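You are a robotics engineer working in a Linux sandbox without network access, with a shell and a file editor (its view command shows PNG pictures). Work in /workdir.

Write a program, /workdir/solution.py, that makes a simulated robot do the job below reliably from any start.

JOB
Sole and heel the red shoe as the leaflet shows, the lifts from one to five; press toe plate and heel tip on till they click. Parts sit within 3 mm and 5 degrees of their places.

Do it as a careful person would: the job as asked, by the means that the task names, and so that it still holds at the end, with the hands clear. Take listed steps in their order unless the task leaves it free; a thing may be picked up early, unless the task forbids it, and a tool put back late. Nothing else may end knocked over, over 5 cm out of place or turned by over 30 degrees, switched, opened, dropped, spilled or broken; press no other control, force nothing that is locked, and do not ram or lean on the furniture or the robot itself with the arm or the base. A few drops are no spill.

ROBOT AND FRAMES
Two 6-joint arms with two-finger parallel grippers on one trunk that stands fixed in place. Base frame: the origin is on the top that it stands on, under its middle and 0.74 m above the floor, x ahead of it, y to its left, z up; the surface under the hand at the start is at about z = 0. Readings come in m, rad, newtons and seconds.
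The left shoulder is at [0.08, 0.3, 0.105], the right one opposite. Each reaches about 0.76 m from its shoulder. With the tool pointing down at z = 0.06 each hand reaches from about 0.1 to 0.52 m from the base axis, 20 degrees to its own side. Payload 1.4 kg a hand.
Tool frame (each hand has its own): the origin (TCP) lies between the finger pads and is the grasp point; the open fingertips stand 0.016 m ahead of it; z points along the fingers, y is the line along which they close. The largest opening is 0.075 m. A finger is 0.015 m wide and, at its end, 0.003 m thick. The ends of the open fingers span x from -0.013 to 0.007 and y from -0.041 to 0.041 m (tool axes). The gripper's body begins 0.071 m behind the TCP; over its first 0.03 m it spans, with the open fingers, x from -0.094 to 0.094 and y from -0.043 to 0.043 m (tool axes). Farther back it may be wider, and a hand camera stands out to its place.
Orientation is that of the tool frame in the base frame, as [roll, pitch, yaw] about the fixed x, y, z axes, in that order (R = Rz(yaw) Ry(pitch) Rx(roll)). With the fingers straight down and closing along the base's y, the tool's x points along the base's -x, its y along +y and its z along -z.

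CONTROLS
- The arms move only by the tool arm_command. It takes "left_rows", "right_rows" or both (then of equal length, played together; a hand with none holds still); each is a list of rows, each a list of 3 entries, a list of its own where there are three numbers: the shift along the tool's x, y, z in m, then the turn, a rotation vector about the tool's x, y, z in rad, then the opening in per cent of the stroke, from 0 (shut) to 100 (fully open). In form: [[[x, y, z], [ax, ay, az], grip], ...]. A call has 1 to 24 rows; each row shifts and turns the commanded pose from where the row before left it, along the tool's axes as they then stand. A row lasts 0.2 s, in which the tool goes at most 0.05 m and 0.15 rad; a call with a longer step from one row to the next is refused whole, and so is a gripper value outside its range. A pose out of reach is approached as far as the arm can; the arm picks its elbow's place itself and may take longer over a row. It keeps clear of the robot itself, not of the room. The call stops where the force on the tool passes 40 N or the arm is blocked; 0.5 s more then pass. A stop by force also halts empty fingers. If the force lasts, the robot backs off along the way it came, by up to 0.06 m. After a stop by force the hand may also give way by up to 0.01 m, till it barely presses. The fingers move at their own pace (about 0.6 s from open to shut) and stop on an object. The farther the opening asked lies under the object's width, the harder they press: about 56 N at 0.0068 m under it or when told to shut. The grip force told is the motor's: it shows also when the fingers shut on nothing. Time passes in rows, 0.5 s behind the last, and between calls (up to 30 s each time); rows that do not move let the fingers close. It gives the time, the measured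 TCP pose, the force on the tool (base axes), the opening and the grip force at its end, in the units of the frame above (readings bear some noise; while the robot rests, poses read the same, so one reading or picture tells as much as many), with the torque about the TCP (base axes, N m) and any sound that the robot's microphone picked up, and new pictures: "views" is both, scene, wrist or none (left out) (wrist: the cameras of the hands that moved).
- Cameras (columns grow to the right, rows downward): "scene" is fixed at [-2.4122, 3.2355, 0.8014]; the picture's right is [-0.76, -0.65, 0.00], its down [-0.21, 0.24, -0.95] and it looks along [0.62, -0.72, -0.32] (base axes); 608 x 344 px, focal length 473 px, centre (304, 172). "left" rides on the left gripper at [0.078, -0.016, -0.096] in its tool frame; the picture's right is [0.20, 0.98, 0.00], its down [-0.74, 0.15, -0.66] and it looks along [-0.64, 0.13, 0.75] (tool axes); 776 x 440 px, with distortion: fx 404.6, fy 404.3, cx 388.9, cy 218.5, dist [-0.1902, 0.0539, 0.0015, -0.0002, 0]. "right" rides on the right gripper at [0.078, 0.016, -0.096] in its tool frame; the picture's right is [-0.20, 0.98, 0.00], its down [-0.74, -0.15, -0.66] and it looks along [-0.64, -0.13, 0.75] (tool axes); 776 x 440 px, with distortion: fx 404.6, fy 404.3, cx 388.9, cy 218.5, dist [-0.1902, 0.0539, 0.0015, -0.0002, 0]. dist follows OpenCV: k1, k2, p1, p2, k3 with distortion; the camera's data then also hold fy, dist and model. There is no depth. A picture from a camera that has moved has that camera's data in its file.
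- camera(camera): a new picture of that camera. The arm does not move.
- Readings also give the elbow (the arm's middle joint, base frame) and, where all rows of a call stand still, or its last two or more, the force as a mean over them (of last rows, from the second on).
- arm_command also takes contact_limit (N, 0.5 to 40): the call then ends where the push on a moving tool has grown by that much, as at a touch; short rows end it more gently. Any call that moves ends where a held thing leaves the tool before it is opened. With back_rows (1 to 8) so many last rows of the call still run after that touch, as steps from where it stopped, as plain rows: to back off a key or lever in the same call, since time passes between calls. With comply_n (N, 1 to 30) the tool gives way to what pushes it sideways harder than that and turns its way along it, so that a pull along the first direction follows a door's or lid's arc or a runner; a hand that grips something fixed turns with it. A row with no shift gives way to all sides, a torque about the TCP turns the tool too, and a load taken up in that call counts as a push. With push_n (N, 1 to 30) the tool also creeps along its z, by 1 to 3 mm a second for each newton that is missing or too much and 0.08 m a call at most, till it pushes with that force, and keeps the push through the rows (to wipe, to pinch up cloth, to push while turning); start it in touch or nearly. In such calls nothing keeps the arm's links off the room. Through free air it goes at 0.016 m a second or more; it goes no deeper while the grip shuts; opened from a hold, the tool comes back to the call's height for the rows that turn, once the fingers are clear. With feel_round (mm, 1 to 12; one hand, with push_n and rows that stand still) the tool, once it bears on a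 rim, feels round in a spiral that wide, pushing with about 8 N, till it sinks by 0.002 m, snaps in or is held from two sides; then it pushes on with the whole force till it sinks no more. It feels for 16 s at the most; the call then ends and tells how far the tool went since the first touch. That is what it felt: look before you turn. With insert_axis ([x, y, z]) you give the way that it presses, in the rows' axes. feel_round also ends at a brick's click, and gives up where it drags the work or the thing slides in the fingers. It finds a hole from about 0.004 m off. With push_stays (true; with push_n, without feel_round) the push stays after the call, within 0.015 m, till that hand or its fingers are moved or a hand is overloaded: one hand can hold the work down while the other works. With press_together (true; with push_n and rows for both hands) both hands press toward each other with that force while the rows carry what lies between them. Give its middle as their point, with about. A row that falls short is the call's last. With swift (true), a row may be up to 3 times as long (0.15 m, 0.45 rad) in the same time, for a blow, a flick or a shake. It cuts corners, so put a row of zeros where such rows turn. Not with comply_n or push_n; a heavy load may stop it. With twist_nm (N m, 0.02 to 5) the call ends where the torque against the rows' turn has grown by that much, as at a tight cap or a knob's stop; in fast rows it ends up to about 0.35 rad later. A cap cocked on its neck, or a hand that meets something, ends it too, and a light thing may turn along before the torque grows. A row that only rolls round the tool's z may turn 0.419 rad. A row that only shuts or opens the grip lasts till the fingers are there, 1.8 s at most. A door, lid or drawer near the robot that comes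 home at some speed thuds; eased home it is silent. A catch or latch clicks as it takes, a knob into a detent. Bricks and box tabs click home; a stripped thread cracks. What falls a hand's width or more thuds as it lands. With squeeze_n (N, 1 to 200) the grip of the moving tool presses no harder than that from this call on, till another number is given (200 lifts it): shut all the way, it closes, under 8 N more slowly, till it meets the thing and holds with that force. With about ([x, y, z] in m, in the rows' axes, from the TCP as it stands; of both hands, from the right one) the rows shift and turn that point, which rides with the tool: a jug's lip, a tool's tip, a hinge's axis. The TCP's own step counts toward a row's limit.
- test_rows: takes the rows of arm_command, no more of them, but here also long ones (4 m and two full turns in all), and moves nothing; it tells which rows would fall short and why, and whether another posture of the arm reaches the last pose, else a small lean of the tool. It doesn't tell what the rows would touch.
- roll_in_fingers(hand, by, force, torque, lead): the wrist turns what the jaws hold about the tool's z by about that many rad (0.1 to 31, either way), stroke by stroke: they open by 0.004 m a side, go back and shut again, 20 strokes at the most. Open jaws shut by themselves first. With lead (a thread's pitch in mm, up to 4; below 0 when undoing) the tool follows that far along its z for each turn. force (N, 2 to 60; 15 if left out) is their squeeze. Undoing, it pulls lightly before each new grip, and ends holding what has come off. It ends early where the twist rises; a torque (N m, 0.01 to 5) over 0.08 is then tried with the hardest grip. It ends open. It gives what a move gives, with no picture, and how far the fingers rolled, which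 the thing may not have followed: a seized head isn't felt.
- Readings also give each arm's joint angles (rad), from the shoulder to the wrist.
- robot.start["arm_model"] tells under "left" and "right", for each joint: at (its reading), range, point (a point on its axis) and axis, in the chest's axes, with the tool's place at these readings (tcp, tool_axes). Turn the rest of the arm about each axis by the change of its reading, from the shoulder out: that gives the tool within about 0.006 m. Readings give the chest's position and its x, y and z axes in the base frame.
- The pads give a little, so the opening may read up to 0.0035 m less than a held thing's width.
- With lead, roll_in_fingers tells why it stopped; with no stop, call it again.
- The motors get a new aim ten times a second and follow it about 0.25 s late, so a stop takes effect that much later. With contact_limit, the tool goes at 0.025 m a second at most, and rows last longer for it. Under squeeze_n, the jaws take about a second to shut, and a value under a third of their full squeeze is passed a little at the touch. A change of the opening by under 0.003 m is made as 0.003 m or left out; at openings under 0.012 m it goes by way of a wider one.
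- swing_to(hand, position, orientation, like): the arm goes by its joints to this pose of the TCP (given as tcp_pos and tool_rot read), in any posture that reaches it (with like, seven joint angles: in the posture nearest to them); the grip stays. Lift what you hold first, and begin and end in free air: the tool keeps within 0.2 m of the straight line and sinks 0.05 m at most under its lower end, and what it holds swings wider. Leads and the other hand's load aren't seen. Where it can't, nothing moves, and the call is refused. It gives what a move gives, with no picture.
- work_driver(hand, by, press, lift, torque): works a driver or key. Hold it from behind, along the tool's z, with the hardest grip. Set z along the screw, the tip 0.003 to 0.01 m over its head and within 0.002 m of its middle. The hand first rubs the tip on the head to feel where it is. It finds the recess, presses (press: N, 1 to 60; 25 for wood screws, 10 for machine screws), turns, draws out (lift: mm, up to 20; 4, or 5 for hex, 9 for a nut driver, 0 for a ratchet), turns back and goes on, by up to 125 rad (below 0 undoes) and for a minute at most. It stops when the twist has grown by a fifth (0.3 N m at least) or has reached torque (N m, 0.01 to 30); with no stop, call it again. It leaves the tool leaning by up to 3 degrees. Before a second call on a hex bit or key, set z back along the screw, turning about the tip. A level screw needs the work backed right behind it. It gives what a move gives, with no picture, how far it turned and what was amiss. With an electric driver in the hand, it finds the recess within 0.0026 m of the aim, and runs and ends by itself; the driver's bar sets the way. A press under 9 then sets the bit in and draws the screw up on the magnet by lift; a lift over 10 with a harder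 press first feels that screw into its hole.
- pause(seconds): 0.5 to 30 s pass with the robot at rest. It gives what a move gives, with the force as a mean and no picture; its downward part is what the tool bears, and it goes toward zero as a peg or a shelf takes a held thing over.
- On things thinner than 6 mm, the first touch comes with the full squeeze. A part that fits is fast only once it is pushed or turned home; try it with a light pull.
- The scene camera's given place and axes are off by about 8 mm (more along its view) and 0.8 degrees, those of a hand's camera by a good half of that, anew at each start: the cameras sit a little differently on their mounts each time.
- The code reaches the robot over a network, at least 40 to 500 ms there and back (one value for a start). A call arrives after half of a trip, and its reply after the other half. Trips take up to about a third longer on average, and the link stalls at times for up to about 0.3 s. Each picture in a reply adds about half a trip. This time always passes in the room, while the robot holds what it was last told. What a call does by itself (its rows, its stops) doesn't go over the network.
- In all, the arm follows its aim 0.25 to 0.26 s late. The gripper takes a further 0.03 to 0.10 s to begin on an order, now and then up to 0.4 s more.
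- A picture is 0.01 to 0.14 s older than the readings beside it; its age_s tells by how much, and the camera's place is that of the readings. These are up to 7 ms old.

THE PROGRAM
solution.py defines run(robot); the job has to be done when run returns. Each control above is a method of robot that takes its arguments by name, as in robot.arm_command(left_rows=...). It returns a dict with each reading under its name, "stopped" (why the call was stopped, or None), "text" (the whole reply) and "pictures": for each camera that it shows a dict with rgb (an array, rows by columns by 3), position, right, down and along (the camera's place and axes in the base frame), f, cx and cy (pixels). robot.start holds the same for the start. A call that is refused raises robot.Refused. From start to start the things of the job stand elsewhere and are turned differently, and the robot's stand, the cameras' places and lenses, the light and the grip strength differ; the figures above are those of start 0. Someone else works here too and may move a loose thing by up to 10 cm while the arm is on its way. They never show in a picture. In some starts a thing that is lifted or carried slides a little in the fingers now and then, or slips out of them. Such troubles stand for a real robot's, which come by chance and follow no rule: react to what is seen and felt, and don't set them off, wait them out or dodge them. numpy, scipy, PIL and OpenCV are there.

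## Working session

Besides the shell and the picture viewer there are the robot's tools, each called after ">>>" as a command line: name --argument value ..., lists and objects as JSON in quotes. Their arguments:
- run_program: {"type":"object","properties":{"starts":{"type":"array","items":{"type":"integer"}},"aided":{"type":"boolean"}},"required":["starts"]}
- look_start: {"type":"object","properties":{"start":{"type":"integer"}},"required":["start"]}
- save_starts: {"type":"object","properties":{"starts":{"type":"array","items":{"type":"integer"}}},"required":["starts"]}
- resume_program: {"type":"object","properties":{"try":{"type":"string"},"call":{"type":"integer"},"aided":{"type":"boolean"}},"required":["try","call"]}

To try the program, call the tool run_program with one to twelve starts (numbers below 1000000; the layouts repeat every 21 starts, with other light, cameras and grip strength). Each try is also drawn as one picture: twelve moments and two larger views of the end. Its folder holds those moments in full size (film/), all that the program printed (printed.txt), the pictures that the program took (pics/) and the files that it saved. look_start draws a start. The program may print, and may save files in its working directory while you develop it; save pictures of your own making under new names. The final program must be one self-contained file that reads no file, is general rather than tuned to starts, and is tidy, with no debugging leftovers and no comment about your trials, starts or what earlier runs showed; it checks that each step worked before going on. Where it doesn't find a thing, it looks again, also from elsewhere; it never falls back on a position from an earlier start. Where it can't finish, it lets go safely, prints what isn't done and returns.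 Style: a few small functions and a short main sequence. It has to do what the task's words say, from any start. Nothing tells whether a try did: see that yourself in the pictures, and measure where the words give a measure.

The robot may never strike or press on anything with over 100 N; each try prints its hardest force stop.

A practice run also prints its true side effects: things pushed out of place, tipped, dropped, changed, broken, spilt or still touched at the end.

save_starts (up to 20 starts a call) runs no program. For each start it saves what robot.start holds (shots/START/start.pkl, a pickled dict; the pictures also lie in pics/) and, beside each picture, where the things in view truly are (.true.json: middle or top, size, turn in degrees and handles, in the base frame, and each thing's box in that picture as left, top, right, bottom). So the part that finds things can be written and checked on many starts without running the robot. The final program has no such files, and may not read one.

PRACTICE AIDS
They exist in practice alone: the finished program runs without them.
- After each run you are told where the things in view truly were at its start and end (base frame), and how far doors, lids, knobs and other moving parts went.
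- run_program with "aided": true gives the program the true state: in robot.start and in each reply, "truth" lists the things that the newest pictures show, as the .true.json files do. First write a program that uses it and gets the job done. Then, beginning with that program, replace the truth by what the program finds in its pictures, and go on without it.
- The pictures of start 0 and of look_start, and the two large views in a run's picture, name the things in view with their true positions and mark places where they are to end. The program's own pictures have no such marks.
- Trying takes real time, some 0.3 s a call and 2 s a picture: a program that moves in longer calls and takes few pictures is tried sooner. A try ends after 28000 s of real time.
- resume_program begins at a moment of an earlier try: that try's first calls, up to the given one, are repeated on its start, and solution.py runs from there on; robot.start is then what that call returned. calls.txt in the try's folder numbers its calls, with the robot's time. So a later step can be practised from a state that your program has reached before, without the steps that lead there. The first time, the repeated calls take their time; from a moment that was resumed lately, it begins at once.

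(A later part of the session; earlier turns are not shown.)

>>> run_program --starts '[138,139,140,141,142,143,144,145,147,148,157]' --aided true

```text
start 138: the program ran to its end; ended at 2897 s after 1231 calls; force stops 0; side effects: none; picture: runs/065_start138/film.png
truly, at the start (base frame, m): leather sole middle [0.342, 0.417, 0.04], turned -100.0 degrees; heel lift middle [0.436, -0.186, 0.023], turned -72.0 degrees; heel lift middle [0.328, -0.125, 0.023], turned -72.0 degrees; heel lift middle [0.49, -0.074, 0.023], turned -72.0 degrees; heel lift middle [0.356, -0.214, 0.023], turned -72.0 degrees; heel lift middle [0.409, -0.101, 0.023], turned -72.0 degrees; rubber heel tip middle [0.518, -0.164, 0.023], turned -72.0 degrees; leaflet middle [0.558, 0.222, 0.133], turned -96.0 degrees; parts board middle [0.284, 0.427, 0.027], turned -100.0 degrees; parts board middle [0.424, -0.147, 0.01], turned -72.0 degrees
truly, at the end (base frame, m): leather sole middle [0.339, 0.115, 0.139], turned -90.0 degrees; heel lift middle [0.341, 0.199, 0.127], turned -90.0 degrees; heel lift middle [0.341, 0.199, 0.133], turned -90.0 degrees; heel lift middle [0.341, 0.198, 0.139], turned -90.0 degrees; heel lift middle [0.341, 0.198, 0.145], turned -90.0 degrees; heel lift middle [0.341, 0.197, 0.151], turned -90.0 degrees; toe plate middle [0.336, 0.014, 0.16], turned -90.0 degrees; rubber heel tip middle [0.341, 0.196, 0.158], turned -89.0 degrees; parts board middle [0.26, 0.391, 0.027], turned -93.0 degrees; parts board middle [0.424, -0.147, 0.01], turned -72.0 degrees; leaflet middle [0.558, 0.222, 0.133], turned -96.0 degrees
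The cork filler slipped from the fingers.
The heel tip slipped from the fingers.
cpu 1429

start 139: the program ran to its end; ended at 796 s after 666 calls; force stops 0; side effects: none; picture: runs/065_start139/film.png
truly, at the start (base frame, m): cork filler middle [0.315, 0.312, 0.022], turned -62.0 degrees; leather sole middle [0.384, 0.41, 0.04], turned -62.0 degrees; heel lift middle [0.146, -0.1, 0.023], turned -92.0 degrees; heel lift middle [0.316, -0.107, 0.023], turned -92.0 degrees; heel lift middle [0.142, -0.193, 0.023], turned -92.0 degrees; heel lift middle [0.231, -0.105, 0.023], turned -92.0 degrees; toe plate middle [0.344, 0.259, 0.022], turned -62.0 degrees; parts board middle [0.332, 0.382, 0.027], turned -62.0 degrees; leaflet middle [0.622, 0.236, 0.133], turned -88.0 degrees; parts board middle [0.229, -0.153, 0.01], turned -92.0 degrees
truly, at the end (base frame, m): leather sole middle [0.339, 0.115, 0.139], turned -90.0 degrees; heel lift middle [0.341, 0.199, 0.127], turned -90.0 degrees; heel lift middle [0.341, 0.199, 0.133], turned -90.0 degrees; heel lift middle [0.341, 0.198, 0.139], turned -90.0 degrees; heel lift middle [0.341, 0.198, 0.145], turned -90.0 degrees; heel lift middle [0.341, 0.197, 0.151], turned -90.0 degrees; toe plate middle [0.336, 0.014, 0.16], turned -90.0 degrees; rubber heel tip middle [0.341, 0.196, 0.158], turned -90.0 degrees; parts board middle [0.332, 0.382, 0.027], turned -62.0 degrees; parts board middle [0.229, -0.153, 0.01], turned -92.0 degrees; leaflet middle [0.622, 0.236, 0.133], turned -88.0 degrees
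cpu 133

start 140: the program ran to its end; ended at 907 s after 671 calls; force stops 0; side effects: none; picture: runs/065_start140/film.png
truly, at the start (base frame, m): leather sole middle [0.385, 0.402, 0.04], turned -69.0 degrees; heel lift middle [0.368, -0.198, 0.023], turned -101.0 degrees; heel lift middle [0.469, -0.125, 0.023], turned -101.0 degrees; heel lift middle [0.385, -0.11, 0.023], turned -101.0 degrees; rubber heel tip middle [0.451, -0.217, 0.023], turned -101.0 degrees; parts board middle [0.33, 0.381, 0.027], turned -69.0 degrees; parts board middle [0.376, -0.157, 0.01], turned -101.0 degrees; leaflet middle [0.614, 0.186, 0.133], turned -88.0 degrees
truly, at the end (base frame, m): leather sole middle [0.339, 0.115, 0.139], turned -90.0 degrees; heel lift middle [0.341, 0.2, 0.127], turned -90.0 degrees; heel lift middle [0.341, 0.199, 0.133], turned -90.0 degrees; heel lift middle [0.341, 0.199, 0.139], turned -90.0 degrees; heel lift middle [0.341, 0.198, 0.145], turned -90.0 degrees; heel lift middle [0.341, 0.197, 0.151], turned -90.0 degrees; toe plate middle [0.336, 0.014, 0.16], turned -90.0 degrees; rubber heel tip middle [0.341, 0.196, 0.158], turned -90.0 degrees; parts board middle [0.33, 0.381, 0.027], turned -69.0 degrees; parts board middle [0.376, -0.157, 0.01], turned -101.0 degrees; leaflet middle [0.614, 0.186, 0.133], turned -88.0 degrees
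cpu 138

start 141: the program ran to its end; ended at 2374 s after 763 calls; force stops 0; side effects: none; picture: runs/065_start141/film.png
truly, at the start (base frame, m): leather sole middle [0.351, 0.362, 0.04], turned -83.0 degrees; heel lift middle [0.347, -0.151, 0.023], turned -101.0 degrees; heel lift middle [0.447, -0.077, 0.023], turned -101.0 degrees; rubber heel tip middle [0.43, -0.169, 0.023], turned -101.0 degrees; parts board middle [0.293, 0.355, 0.027], turned -83.0 degrees; leaflet middle [0.564, 0.243, 0.133], turned -83.0 degrees; parts board middle [0.354, -0.11, 0.01], turned -101.0 degrees
truly, at the end (base frame, m): leather sole middle [0.351, 0.362, 0.04], turned -83.0 degrees; heel lift middle [0.347, -0.151, 0.023], turned -101.0 degrees; heel lift middle [0.447, -0.077, 0.023], turned -101.0 degrees; heel lift middle [0.363, -0.063, 0.023], turned -101.0 degrees; rubber heel tip middle [0.43, -0.169, 0.023], turned -101.0 degrees; parts board middle [0.293, 0.355, 0.027], turned -83.0 degrees; parts board middle [0.354, -0.11, 0.01], turned -101.0 degrees; leaflet middle [0.564, 0.243, 0.133], turned -83.0 degrees
The cork filler is not where it was.
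The cork filler is not where it was.
The cork filler is not where it was.
The cork filler is not where it was.
Stopped: the cork filler is not to be seen. Not done: cork filler, sole, toe plate, lift 1, lift 2, lift 3, lift 4, lift 5, heel tip.
cpu 1352

start 142: the program ran to its end; ended at 845 s after 636 calls; force stops 0; side effects: none; picture: runs/065_start142/film.png
truly, at the start (base frame, m): shank middle [0.309, 0.46, 0.039], turned -79.0 degrees; cork filler middle [0.331, 0.356, 0.022], turned -79.0 degrees; leather sole middle [0.426, 0.43, 0.04], turned -79.0 degrees; heel lift middle [0.25, -0.163, 0.023], turned -110.0 degrees; heel lift middle [0.201, -0.048, 0.023], turned -110.0 degrees; heel lift middle [0.17, -0.136, 0.023], turned -110.0 degrees; heel lift middle [0.28, -0.078, 0.023], turned -110.0 degrees; toe plate middle [0.342, 0.297, 0.022], turned -79.0 degrees; parts board middle [0.368, 0.418, 0.027], turned -79.0 degrees; leaflet middle [0.625, 0.188, 0.133], turned -89.0 degrees; parts board middle [0.264, -0.123, 0.01], turned -110.0 degrees
truly, at the end (base frame, m): leather sole middle [0.339, 0.115, 0.139], turned -90.0 degrees; heel lift middle [0.341, 0.199, 0.127], turned -90.0 degrees; heel lift middle [0.341, 0.198, 0.133], turned -90.0 degrees; heel lift middle [0.341, 0.198, 0.139], turned -90.0 degrees; heel lift middle [0.341, 0.197, 0.145], turned -90.0 degrees; heel lift middle [0.341, 0.197, 0.151], turned -90.0 degrees; toe plate middle [0.336, 0.014, 0.16], turned -90.0 degrees; rubber heel tip middle [0.341, 0.196, 0.158], turned -90.0 degrees; parts board middle [0.368, 0.418, 0.027], turned -79.0 degrees; parts board middle [0.264, -0.123, 0.01], turned -110.0 degrees
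cpu 119

start 143: the program ran to its end; ended at 761 s after 655 calls; force stops 0; side effects: none; picture: runs/065_start143/film.png
truly, at the start (base frame, m): shank middle [0.293, 0.446, 0.039], turned -112.0 degrees; leather sole middle [0.374, 0.357, 0.04], turned -112.0 degrees; heel lift middle [0.395, -0.086, 0.023], turned -84.0 degrees; rubber heel tip middle [0.404, -0.18, 0.023], turned -84.0 degrees; parts board middle [0.32, 0.379, 0.027], turned -112.0 degrees; parts board middle [0.315, -0.144, 0.01], turned -84.0 degrees; leaflet middle [0.606, 0.208, 0.133], turned -88.0 degrees
truly, at the end (base frame, m): leather sole middle [0.339, 0.115, 0.139], turned -90.0 degrees; heel lift middle [0.341, 0.2, 0.127], turned -90.0 degrees; heel lift middle [0.341, 0.199, 0.133], turned -90.0 degrees; heel lift middle [0.341, 0.198, 0.139], turned -90.0 degrees; heel lift middle [0.341, 0.197, 0.145], turned -90.0 degrees; heel lift middle [0.341, 0.197, 0.151], turned -90.0 degrees; toe plate middle [0.336, 0.014, 0.16], turned -90.0 degrees; rubber heel tip middle [0.341, 0.196, 0.158], turned -90.0 degrees; parts board middle [0.32, 0.379, 0.027], turned -112.0 degrees; parts board middle [0.315, -0.144, 0.01], turned -84.0 degrees; leaflet middle [0.606, 0.208, 0.133], turned -88.0 degrees
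cpu 128

start 144: the program ran to its end; ended at 1074 s after 685 calls; force stops 0; side effects: none; picture: runs/065_start144/film.png
truly, at the start (base frame, m): cork filler middle [0.293, 0.32, 0.022], turned -95.0 degrees; leather sole middle [0.405, 0.365, 0.04], turned -95.0 degrees; heel lift middle [0.448, -0.169, 0.023], turned -104.0 degrees; heel lift middle [0.387, -0.059, 0.023], turned -104.0 degrees; heel lift middle [0.552, -0.101, 0.023], turned -104.0 degrees; heel lift middle [0.365, -0.15, 0.023], turned -104.0 degrees; heel lift middle [0.469, -0.082, 0.023], turned -104.0 degrees; rubber heel tip middle [0.529, -0.192, 0.023], turned -104.0 degrees; parts board middle [0.346, 0.37, 0.027], turned -95.0 degrees; leaflet middle [0.597, 0.234, 0.133], turned -88.0 degrees; parts board middle [0.458, -0.128, 0.01], turned -104.0 degrees
truly, at the end (base frame, m): leather sole middle [0.339, 0.115, 0.139], turned -90.0 degrees; heel lift middle [0.341, 0.199, 0.127], turned -90.0 degrees; heel lift middle [0.341, 0.199, 0.133], turned -90.0 degrees; heel lift middle [0.341, 0.198, 0.139], turned -90.0 degrees; heel lift middle [0.341, 0.198, 0.145], turned -90.0 degrees; heel lift middle [0.341, 0.197, 0.151], turned -90.0 degrees; toe plate middle [0.336, 0.014, 0.16], turned -90.0 degrees; rubber heel tip middle [0.341, 0.196, 0.158], turned -90.0 degrees; parts board middle [0.346, 0.37, 0.027], turned -95.0 degrees; parts board middle [0.458, -0.128, 0.01], turned -104.0 degrees; leaflet middle [0.597, 0.234, 0.133], turned -88.0 degrees
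The heel tip is not where it was.
cpu 146

start 145: the program ran to its end; ended at 867 s after 650 calls; force stops 0; side effects: none; picture: runs/065_start145/film.png
truly, at the start (base frame, m): leather sole middle [0.358, 0.371, 0.04], turned -100.0 degrees; heel lift middle [0.413, -0.077, 0.023], turned -85.0 degrees; rubber heel tip middle [0.42, -0.171, 0.023], turned -85.0 degrees; parts board middle [0.3, 0.381, 0.027], turned -100.0 degrees; leaflet middle [0.581, 0.234, 0.133], turned -84.0 degrees; parts board middle [0.332, -0.133, 0.01], turned -85.0 degrees
truly, at the end (base frame, m): leather sole middle [0.339, 0.115, 0.139], turned -90.0 degrees; heel lift middle [0.341, 0.2, 0.127], turned -90.0 degrees; heel lift middle [0.341, 0.199, 0.133], turned -90.0 degrees; heel lift middle [0.341, 0.199, 0.139], turned -90.0 degrees; heel lift middle [0.341, 0.198, 0.145], turned -90.0 degrees; heel lift middle [0.341, 0.197, 0.151], turned -90.0 degrees; toe plate middle [0.336, 0.014, 0.16], turned -90.0 degrees; rubber heel tip middle [0.341, 0.196, 0.158], turned -90.0 degrees; parts board middle [0.3, 0.381, 0.027], turned -100.0 degrees; parts board middle [0.332, -0.133, 0.01], turned -85.0 degrees; leaflet middle [0.581, 0.234, 0.133], turned -84.0 degrees
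cpu 140

start 147: the program ran to its end; ended at 883 s after 750 calls; force stops 0; side effects: none; picture: runs/065_start147/film.png
truly, at the start (base frame, m): leather sole middle [0.345, 0.419, 0.04], turned -74.0 degrees; heel lift middle [0.423, -0.196, 0.023], turned -99.0 degrees; heel lift middle [0.352, -0.093, 0.023], turned -99.0 degrees; heel lift middle [0.52, -0.119, 0.023], turned -99.0 degrees; heel lift middle [0.338, -0.185, 0.023], turned -99.0 degrees; heel lift middle [0.436, -0.107, 0.023], turned -99.0 degrees; rubber heel tip middle [0.506, -0.212, 0.023], turned -99.0 degrees; leaflet middle [0.577, 0.304, 0.133], turned -87.0 degrees; parts board middle [0.289, 0.402, 0.027], turned -74.0 degrees; parts board middle [0.429, -0.155, 0.01], turned -99.0 degrees
truly, at the end (base frame, m): leather sole middle [0.339, 0.115, 0.139], turned -90.0 degrees; heel lift middle [0.341, 0.199, 0.127], turned -90.0 degrees; heel lift middle [0.341, 0.199, 0.133], turned -90.0 degrees; heel lift middle [0.341, 0.198, 0.139], turned -90.0 degrees; heel lift middle [0.341, 0.198, 0.145], turned -90.0 degrees; heel lift middle [0.341, 0.197, 0.151], turned -90.0 degrees; toe plate middle [0.336, 0.014, 0.16], turned -90.0 degrees; rubber heel tip middle [0.341, 0.196, 0.158], turned -89.0 degrees; parts board middle [0.289, 0.402, 0.027], turned -74.0 degrees; parts board middle [0.429, -0.155, 0.01], turned -99.0 degrees; leaflet middle [0.577, 0.304, 0.133], turned -87.0 degrees
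The toe plate slipped from the fingers.
The lift 2 slipped from the fingers.
cpu 180

start 148: the program ran to its end; ended at 1329 s after 818 calls; force stops 0; side effects: none; picture: runs/065_start148/film.png
truly, at the start (base frame, m): leather sole middle [0.401, 0.406, 0.04], turned -76.0 degrees; heel lift middle [0.386, -0.195, 0.023], turned -113.0 degrees; heel lift middle [0.499, -0.145, 0.023], turned -113.0 degrees; heel lift middle [0.421, -0.112, 0.023], turned -113.0 degrees; rubber heel tip middle [0.463, -0.231, 0.023], turned -113.0 degrees; parts board middle [0.344, 0.392, 0.027], turned -76.0 degrees; parts board middle [0.402, -0.157, 0.01], turned -113.0 degrees; leaflet middle [0.61, 0.215, 0.133], turned -93.0 degrees
truly, at the end (base frame, m): leather sole middle [0.339, 0.115, 0.139], turned -90.0 degrees; parts board middle [0.344, 0.392, 0.027], turned -76.0 degrees; parts board middle [0.402, -0.157, 0.01], turned -113.0 degrees; leaflet middle [0.61, 0.215, 0.133], turned -93.0 degrees
The lift 1 slipped from the fingers.
The heel tip slipped from the fingers.
Stopped: the heel tip is not to be seen. Not done: heel tip.
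cpu 398

start 157: the program ran to its end; ended at 1999 s after 572 calls; force stops 0; side effects: none; picture: runs/065_start157/film.png
truly, at the start (base frame, m): cork filler middle [0.223, 0.303, 0.022], turned -89.0 degrees; leather sole middle [0.33, 0.358, 0.04], turned -89.0 degrees; heel lift middle [0.165, -0.1, 0.023], turned -98.0 degrees; heel lift middle [0.333, -0.123, 0.023], turned -98.0 degrees; heel lift middle [0.152, -0.193, 0.023], turned -98.0 degrees; heel lift middle [0.249, -0.113, 0.023], turned -98.0 degrees; parts board middle [0.271, 0.358, 0.027], turned -89.0 degrees; leaflet middle [0.563, 0.151, 0.133], turned -89.0 degrees; parts board middle [0.242, -0.161, 0.01], turned -98.0 degrees
truly, at the end (base frame, m): shank middle [0.291, 0.138, 0.134], turned -90.0 degrees; cork filler middle [0.223, 0.303, 0.022], turned -89.0 degrees; leather sole middle [0.33, 0.358, 0.04], turned -89.0 degrees; heel lift middle [0.165, -0.1, 0.023], turned -98.0 degrees; heel lift middle [0.333, -0.123, 0.023], turned -98.0 degrees; heel lift middle [0.152, -0.193, 0.023], turned -98.0 degrees; heel lift middle [0.249, -0.113, 0.023], turned -98.0 degrees; toe plate middle [0.223, 0.243, 0.022], turned -89.0 degrees; rubber heel tip middle [0.321, -0.216, 0.023], turned -98.0 degrees; parts board middle [0.271, 0.358, 0.027], turned -89.0 degrees; parts board middle [0.242, -0.161, 0.01], turned -98.0 degrees; leaflet middle [0.563, 0.151, 0.133], turned -89.0 degrees
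The cork filler is not where it was.
The cork filler is not where it was.
The cork filler is not where it was.
The cork filler is not where it was.
The cork filler is not where it was.
The cork filler is not where it was.
The cork filler is not where it was.
The cork filler is not where it was.
The cork filler is not where it was.
The cork filler is not where it was.
The cork filler is not where it was.
The cork filler is not where it was.
The cork filler is not where it was.
The cork filler is not where it was.
The cork filler is not where it was.
The cork filler is not where it was.
The cork filler is not where it was.
The cork filler is not where it was.
The cork filler is not where it was.
The cork filler is not where it was.
Stopped: the cork filler could not be set. Not done: cork filler, sole, toe plate, lift 1, lift 2, lift 3, lift 4, lift 5, heel tip.
cpu 1401
```

```bash
cd /workdir; for s in 157; do echo == $s; wc -l runs/065_start$s/log.txt; head -80 runs/065_start$s/log.txt | cut -c1-220; done; grep TIGHT runs/065_*/log.txt | cut -c1-200 | head -20
```

```text
== 157
506 runs/065_start157/log.txt
[0 0s] calibrate
[8 10s]   look l shoe:0.75/0.6/1.5 loc [-0. -0.  0.] F [-1.2  2.2 -3.4] 
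[10 12s]   look l shoe:0.72/0.6/1.5 loc [ 0.   0.2 -0.1] F [-3.1  3.1 -2.1] 
[12 15s]   look l shoe:0.70/0.6/1.5 loc [ 0.  -0.1  0.1] F [ 2.2 -1.9  2.8] 
[14 19s]   look l shoe:0.74/0.6/1.5 loc [ 0.  -0.1 -0.1] F [-2.3  4.1 -4.6] 
[16 22s]   look l shoe:0.78/0.6/1.0 loc [-0.1  0.   0. ] F [-0.2 -0.7  2.2] 
[18 26s]   look l shoe:0.82/0.7/0.7 loc [-0.1  0.2 -0. ] F [-0.8 -0.2  1.3] 
[21 34s]   look r shoe:0.82/0.7/1.4 loc [-0.  0. -0.] F [-2.4 -4.  -3.3] 
[23 36s]   look r shoe:0.81/0.8/1.4 loc [-0.   0.1  0.1] F [-1.6 -6.  -3.9] 
[25 40s]   look r shoe:0.75/0.6/1.3 loc [ 0.  -0.1  0. ] F [-0.5 -1.3 -1.8] 
[26 44s] seek lift 1
[28 45s]   look r  loc [0. 0. 0.] F [ 0.8 -1.6  1. ] 
[30 47s]   look r  loc [0. 0. 0.] F [ 2.  -1.2  2. ] 
[30 47s] confirm lift 1
[32 51s]   look r lift1:0.76/0.7/1.3 loc [0. 0. 0.] F [-2.3 -1.9 -0.9] 
[32 51s]    confirm -> <<run_path>.Arm object at 0x7fdd3c8b4410>
[32 51s]   FOUND lift 1 1 [ 240.6 -198.6   22.2    0.1   -0.3  -97.4] truth [0.237, -0.202, 0.023] 0
[32 51s] fit_part shank
[32 51s] advance shank
[32 51s] seek shank
[35 56s]   look l shoe:0.80/0.8/0.6 loc [ 0.   0.2 -0. ] F [-0.9 -0.3  1.1] 
[35 56s] confirm shank
[37 60s]   look l shank:0.79/0.2/1.1 loc [0.2 0.  0.1] F [1.9 0.2 1.9] 
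[39 62s]   look l shank:0.69/0.6/1.4 loc [ 0.  -0.2 -0. ] F [-2.  -1.8 -1.8] 
[39 62s]    confirm -> <<run_path>.Arm object at 0x7fdd3cb167b0>
[39 62s]   FOUND shank 1 [218.9 424.4  28.3   0.   -0.4 -89.1] truth [0.221, 0.41, 0.039] 0
[39 62s] choose_grip shank
[40 62s]   grip left tilt 24 [  0.   0.   0.   0.   0. 180.] (np.float64(0.028), True) at [218.9 424.4  28.3   0.   -0.4 -89.1]
[40 62s] pick left shank  
[43 68s]   look l shank:0.92/0.9/0.9 sole:0.78/0.7/0.6 loc [-0.1  0.  -0. ] F [-1.  -2.2  0.1] 
[45 70s]   look l shank:0.90/0.9/0.9 sole:0.83/0.7/0.6 loc [-0.3 -0.  -0.2] F [0.  1.3 1. ] 
[48 73s]   look l shank:0.89/0.9/0.9 sole:0.86/0.8/0.6 loc [-0.4 -0.  -0.3] F [ 0.3 -0.2  0.7] 
[50 74s]   look l shank:0.90/0.9/0.9 sole:0.83/0.7/0.5 loc [-0.3 -0.2 -0.2] F [-0.5 -0.4  1.2] 
[52 75s]   look l shank:0.91/0.9/0.9 sole:0.83/0.7/0.5 loc [-0.1 -0.  -0.1] F [1.2 0.1 1.7] 
[55 78s]   look l sole:0.85/0.8/0.6 loc [-0.2  0.1 -0. ] F [-0.8  0.3 -1. ] 
[55 78s] insert shank
[57 83s]   look l shoe:0.92/0.8/0.3 loc [ 0.   0.2 -0.1] F [-2.1  0.  -0.1]  seat [-1.2 -1.3 62.3 -0.2  0.  -0.3] T[-0.3 -1.4 61.4] yaw 0 tilt 1
[59 84s]   look l shoe:0.88/0.8/0.3 loc [-0.2  0.1 -0.2] F [3.5 1.6 1.7]  seat [ 0.4 -0.4 49.8  0.  -0.1  0.1] T[ 0.7 -0.4 49.4] yaw 0 tilt 1
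[59 84s] thread shank
[61 86s]   look l shoe:0.86/0.8/0.3 loc [ 0. -0. -0.] F [0.6 0.  1.8]  seat [ 0.2  0.2 46.1 -0.1 -0.2  0.2] T[ 0.7 -0.4 45.4] yaw 0 tilt 1
[63 88s]   held 0.76/0.6 moved [ 0.  -0.1 -0.2  0.1  0.3 -0.1] w 0.0144
[63 88s]   look l shoe:0.85/0.8/0.3 loc [ 0.  0. -0.] F [1.3 0.8 1.5]  seat [ 0.3  0.2 39.7 -0.   0.1  0.1] T[ 0.7  0.6 39.4] yaw 0 tilt 1
[63 88s]    thread -> True
[63 88s] lower shank
[65 91s]   held 0.80/0.6 moved [-0.   0.2  0.2 -0.1 -0.3  0.1] w 0.0144
[65 91s]   look l shoe:0.79/0.7/0.3 loc [ 0.2 -0.1  0.3] F [ 0.1 -1.1  1.1]  seat [-0.6  0.5  6.5 -0.3 -0.1  0.2] T[-0.3  0.6  6.4] yaw 0 tilt 1
[67 92s]   look l shoe:0.78/0.6/0.3 loc [ 0.  -0.2  0. ] F [1.3 0.  1. ]  seat [-0.4  0.4  5.7 -0.3 -0.1  0.1] T[-0.3  0.6  5.4] yaw 0 tilt 1
[69 93s]   look l shoe:0.80/0.7/0.3 loc [-0.  -0.3 -0. ] F [2.3 1.4 1.3]  seat [ 0.7  0.1  5.7  0.1  0.  -0. ] T[0.7 0.6 5.4] yaw 0 tilt 1
[71 94s]   look l shoe:0.80/0.7/0.3 loc [ 0.  -0.2  0.1] F [-0.7 -0.7 -0.3]  seat [0.7 0.2 5.8 0.1 0.  0. ] T[0.7 0.6 5.4] yaw 0 tilt 1
[73 96s]   look l shoe:0.82/0.7/0.3 loc [-0.2 -0.3 -0.4] F [1.6 3.7 9.2]  seat [ 0.9 -0.1  4.9  0.  -0.8  0.2] T[0.7 0.6 4.4] yaw 1 tilt 0
[75 98s]   look l shoe:0.81/0.7/0.3 loc [-0.  -0.1 -0. ] F [-3.6  0.4 -2. ]  seat [ 0.4  0.4  5.5 -0.2 -0.4  0.2] T[0.7 0.6 4.4] yaw 0 tilt 1
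[77 99s]   look l shoe:0.79/0.6/0.3 loc [-0.1 -0.1 -0.1] F [ 0.7  0.7 -0.5]  seat [0.  0.3 6.6 0.2 0.2 0.1] T[-0.3  0.6  6.4] yaw 0 tilt 1
[79 101s]   look l shoe:0.79/0.7/0.3 loc [-0.2 -0.1 -0.3] F [2.  4.1 9. ]  seat [ 0.5 -0.3  4.7  0.1 -0.5  0.2] T[ 0.7 -0.4  4.4] yaw 0 tilt 0
[81 103s]    lower -> None
[81 103s] let_go left
[84 106s] inspect shank
[85 106s]     check 0.87/1.0 False [-0.3  0.1  0.1 -0.   0.  -0. ]
[85 106s]   inspected shank True [-0.3  0.1  0.1 -0.   0.  -0. ] [-0.3 -0.4  0.4] yaw 0 tilt 0
[85 106s]    advance -> True
[85 106s] fit_part cork filler
[85 106s] advance cork filler
[85 106s] confirm cork filler
[87 112s]   look l shoe:0.64/0.6/0.3 sole:0.78/0.8/0.9 toepl:0.85/0.8/1.1 loc [-0.2  0.5 -0.3] F [2.  1.3 2. ] 
[89 114s]   look l corkf:0.69/0.6/1.3 sole:0.79/0.7/1.0 toepl:0.62/0.4/1.1 loc [ 0.1 -0.1  0. ] F [-0.6 -0.2  0.6] 
[89 114s]    confirm -> <<run_path>.Arm object at 0x7fdd3cb167b0>
[89 114s] choose_grip cork filler
[90 114s]   grip left tilt 5 [ 0.1 -0.   0.   0.   0.  90. ] (np.float64(0.062161747177262236), False) at [220.9 306.7  20.9   0.1  -0.1 -89.1]
[90 114s] pick left cork filler  
[93 120s]   look l sole:0.79/0.7/0.7 toepl:0.82/0.5/0.9 loc [-0.1  0.1 -0. ] F [ 0.  -0.8  1. ] 
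>>>> The cork filler is not where it was.
[93 120s] recover
[96 123s] advance cork filler
[96 123s] seek cork filler
[98 125s]   look l shoe:0.71/0.7/0.4 sole:0.80/0.7/1.1 toepl:0.86/0.8/1.2 loc [0.1 0.  0.1] F [1.7 1.8 0.7] 
[100 140s]   look l sole:0.72/0.6/1.0 toepl:0.59/0.4/1.3 loc [0.2 0.2 0.2] F [1.3 0.1 1.2] 
[102 153s]   look l shoe:0.67/0.6/0.2 sole:0.78/0.7/1.0 toepl:0.80/0.7/1.1 loc [ 0.2 -0.2  0.2] F [-1.9  1.  -1.6] 
[104 168s]   look l sole:0.78/0.8/1.1 toepl:0.76/0.6/0.8 loc [ 0.4 -0.2  0. ] F [-0.8 -1.7 -0.8] 
[106 182s]   look l shoe:0.69/0.7/0.7 sole:0.76/0.7/1.3 toepl:0.74/0.7/0.5 loc [-0.  -0.3 -0. ] F [-2.6  0.3 -2.1] 
[108 198s]   look l shoe:0.70/0.6/1.5 sole:0.83/0.8/1.1 loc [-0.6 -0.4 -0.1] F [2.1 0.  2.5] 
[110 211s]   look l sole:0.71/0.7/0.6 toepl:0.84/0.8/1.2 loc [ 0.1  0.3 -0.1] F [ 0.3 -0.2  1.4] 
runs/065_start138/log.txt:[761 2268s]   TIGHT left None 7.3 seg 0/3 t 0.3 [189.  92.  71.] ends (array([191.,  94.,  39.]), 6) (array([151., 117.,  96.]), 20)
runs/065_start138/log.txt:[829 2349s]   TIGHT right None -0.2 seg 1/4 t 0.6 [160.  -8. 234.] ends (array([203., 122.,  47.]), 7) (array([ 253., -297.,  218.]), 119)
runs/065_start138/log.txt:[847 2376s]   TIGHT left lift 1 9.0 seg 0/4 t 0.9 [202. 120.  65.] ends (array([202., 121.,  38.]), 7) (array([328., 202., 196.]), 17)
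runs/065_start138/log.txt:[893 2432s]   TIGHT right None 8.8 seg 0/4 t 0.9 [202. 120.  68.] ends (array([202., 120.,  41.]), 8) (array([ 254., -297.,  218.]), 119)
runs/065_start138/log.txt:[964 2520s]   TIGHT right None 0.9 seg 1/4 t 0.6 [161.  -6. 232.] ends (array([204., 123.,  38.]), 7) (array([ 254., -297.,  218.]), 119)
runs/065_start138/log.txt:[1026 2599s]   TIGHT right None 0.0 seg 1/4 t 0.6 [160.  -7. 231.] ends (array([202., 121.,  40.]), 7) (array([ 254., -297.,  218.]), 119)
runs/065_start138/log.txt:[1044 2627s]   TIGHT left lift 4 8.3 seg 0/4 t 0.5 [203. 139.  53.] ends (array([202., 119.,  38.]), 5) (array([328., 200., 195.]), 17)
runs/065_start138/log.txt:[1088 2679s]   TIGHT right None 8.9 seg 0/4 t 0.9 [201. 121.  73.] ends (array([201., 121.,  46.]), 9) (array([ 254., -297.,  218.]), 119)
runs/065_start138/log.txt:[1150 2754s]   TIGHT right heel tip 7.8 seg 2/4 t 0.8 [202. 113.  99.] ends (array([267., -65., 197.]), 52) (array([202., 120.,  59.]), 8)
runs/065_start139/log.txt:[182 208s]   TIGHT left None 3.6 seg 2/4 t 0.9 [331. 258. 120.] ends (array([258., 225., 123.]), 15) (array([334., 258.,  82.]), 0)
runs/065_start139/log.txt:[197 220s]   TIGHT left toe plate 6.2 seg 0/5 t 0.9 [336. 257. 111.] ends (array([336., 258.,  84.]), 3) (array([200.,  98.,  58.]), 15)
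runs/065_start139/log.txt:[341 390s]   TIGHT right lift 2 2.1 seg 3/5 t 0.4 [160. -18. 234.] ends (array([136., -98.,  56.]), 17) (array([201., 120.,  58.]), 11)
runs/065_start139/log.txt:[413 475s]   TIGHT right lift 3 2.3 seg 2/4 t 0.4 [160. -18. 234.] ends (array([ 306., -108.,   58.]), 17) (array([201., 120.,  59.]), 11)
runs/065_start139/log.txt:[608 717s]   TIGHT right heel tip 6.5 seg 2/4 t 0.4 [163. -12. 213.] ends (array([ 304., -201.,   56.]), 13) (array([200., 120.,  60.]), 10)
runs/065_start142/log.txt:[310 413s]   TIGHT left None 7.5 seg 2/3 t 0.5 [198.  96.  96.] ends (array([170., 112.,  93.]), 16) (array([202.,  98.,  66.]), 2)
runs/065_start142/log.txt:[591 787s]   TIGHT left None 6.3 seg 2/3 t 0.6 [198.  96.  89.] ends (array([166., 110.,  91.]), 15) (array([200.,  99.,  65.]), 5)
runs/065_start144/log.txt:[302 446s]   TIGHT right None 1.3 seg 1/4 t 0.6 [161. -14. 223.] ends (array([204.,  99.,  39.]), 9) (array([ 256., -295.,  217.]), 121)
runs/065_start144/log.txt:[363 546s]   TIGHT right None 1.2 seg 1/4 t 0.6 [161. -14. 223.] ends (array([204.,  98.,  37.]), 8) (array([ 256., -295.,  217.]), 121)
runs/065_start144/log.txt:[416 630s]   TIGHT right lift 3 7.7 seg 2/3 t 0.4 [175. -15. 223.] ends (array([547., -95.,  63.]), 21) (array([199., 100.,  59.]), 23)
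runs/065_start144/log.txt:[564 868s]   TIGHT right None 1.2 seg 1/4 t 0.6 [161. -14. 223.] ends (array([203.,  99.,  37.]), 8) (array([ 256., -296.,  217.]), 121)
```

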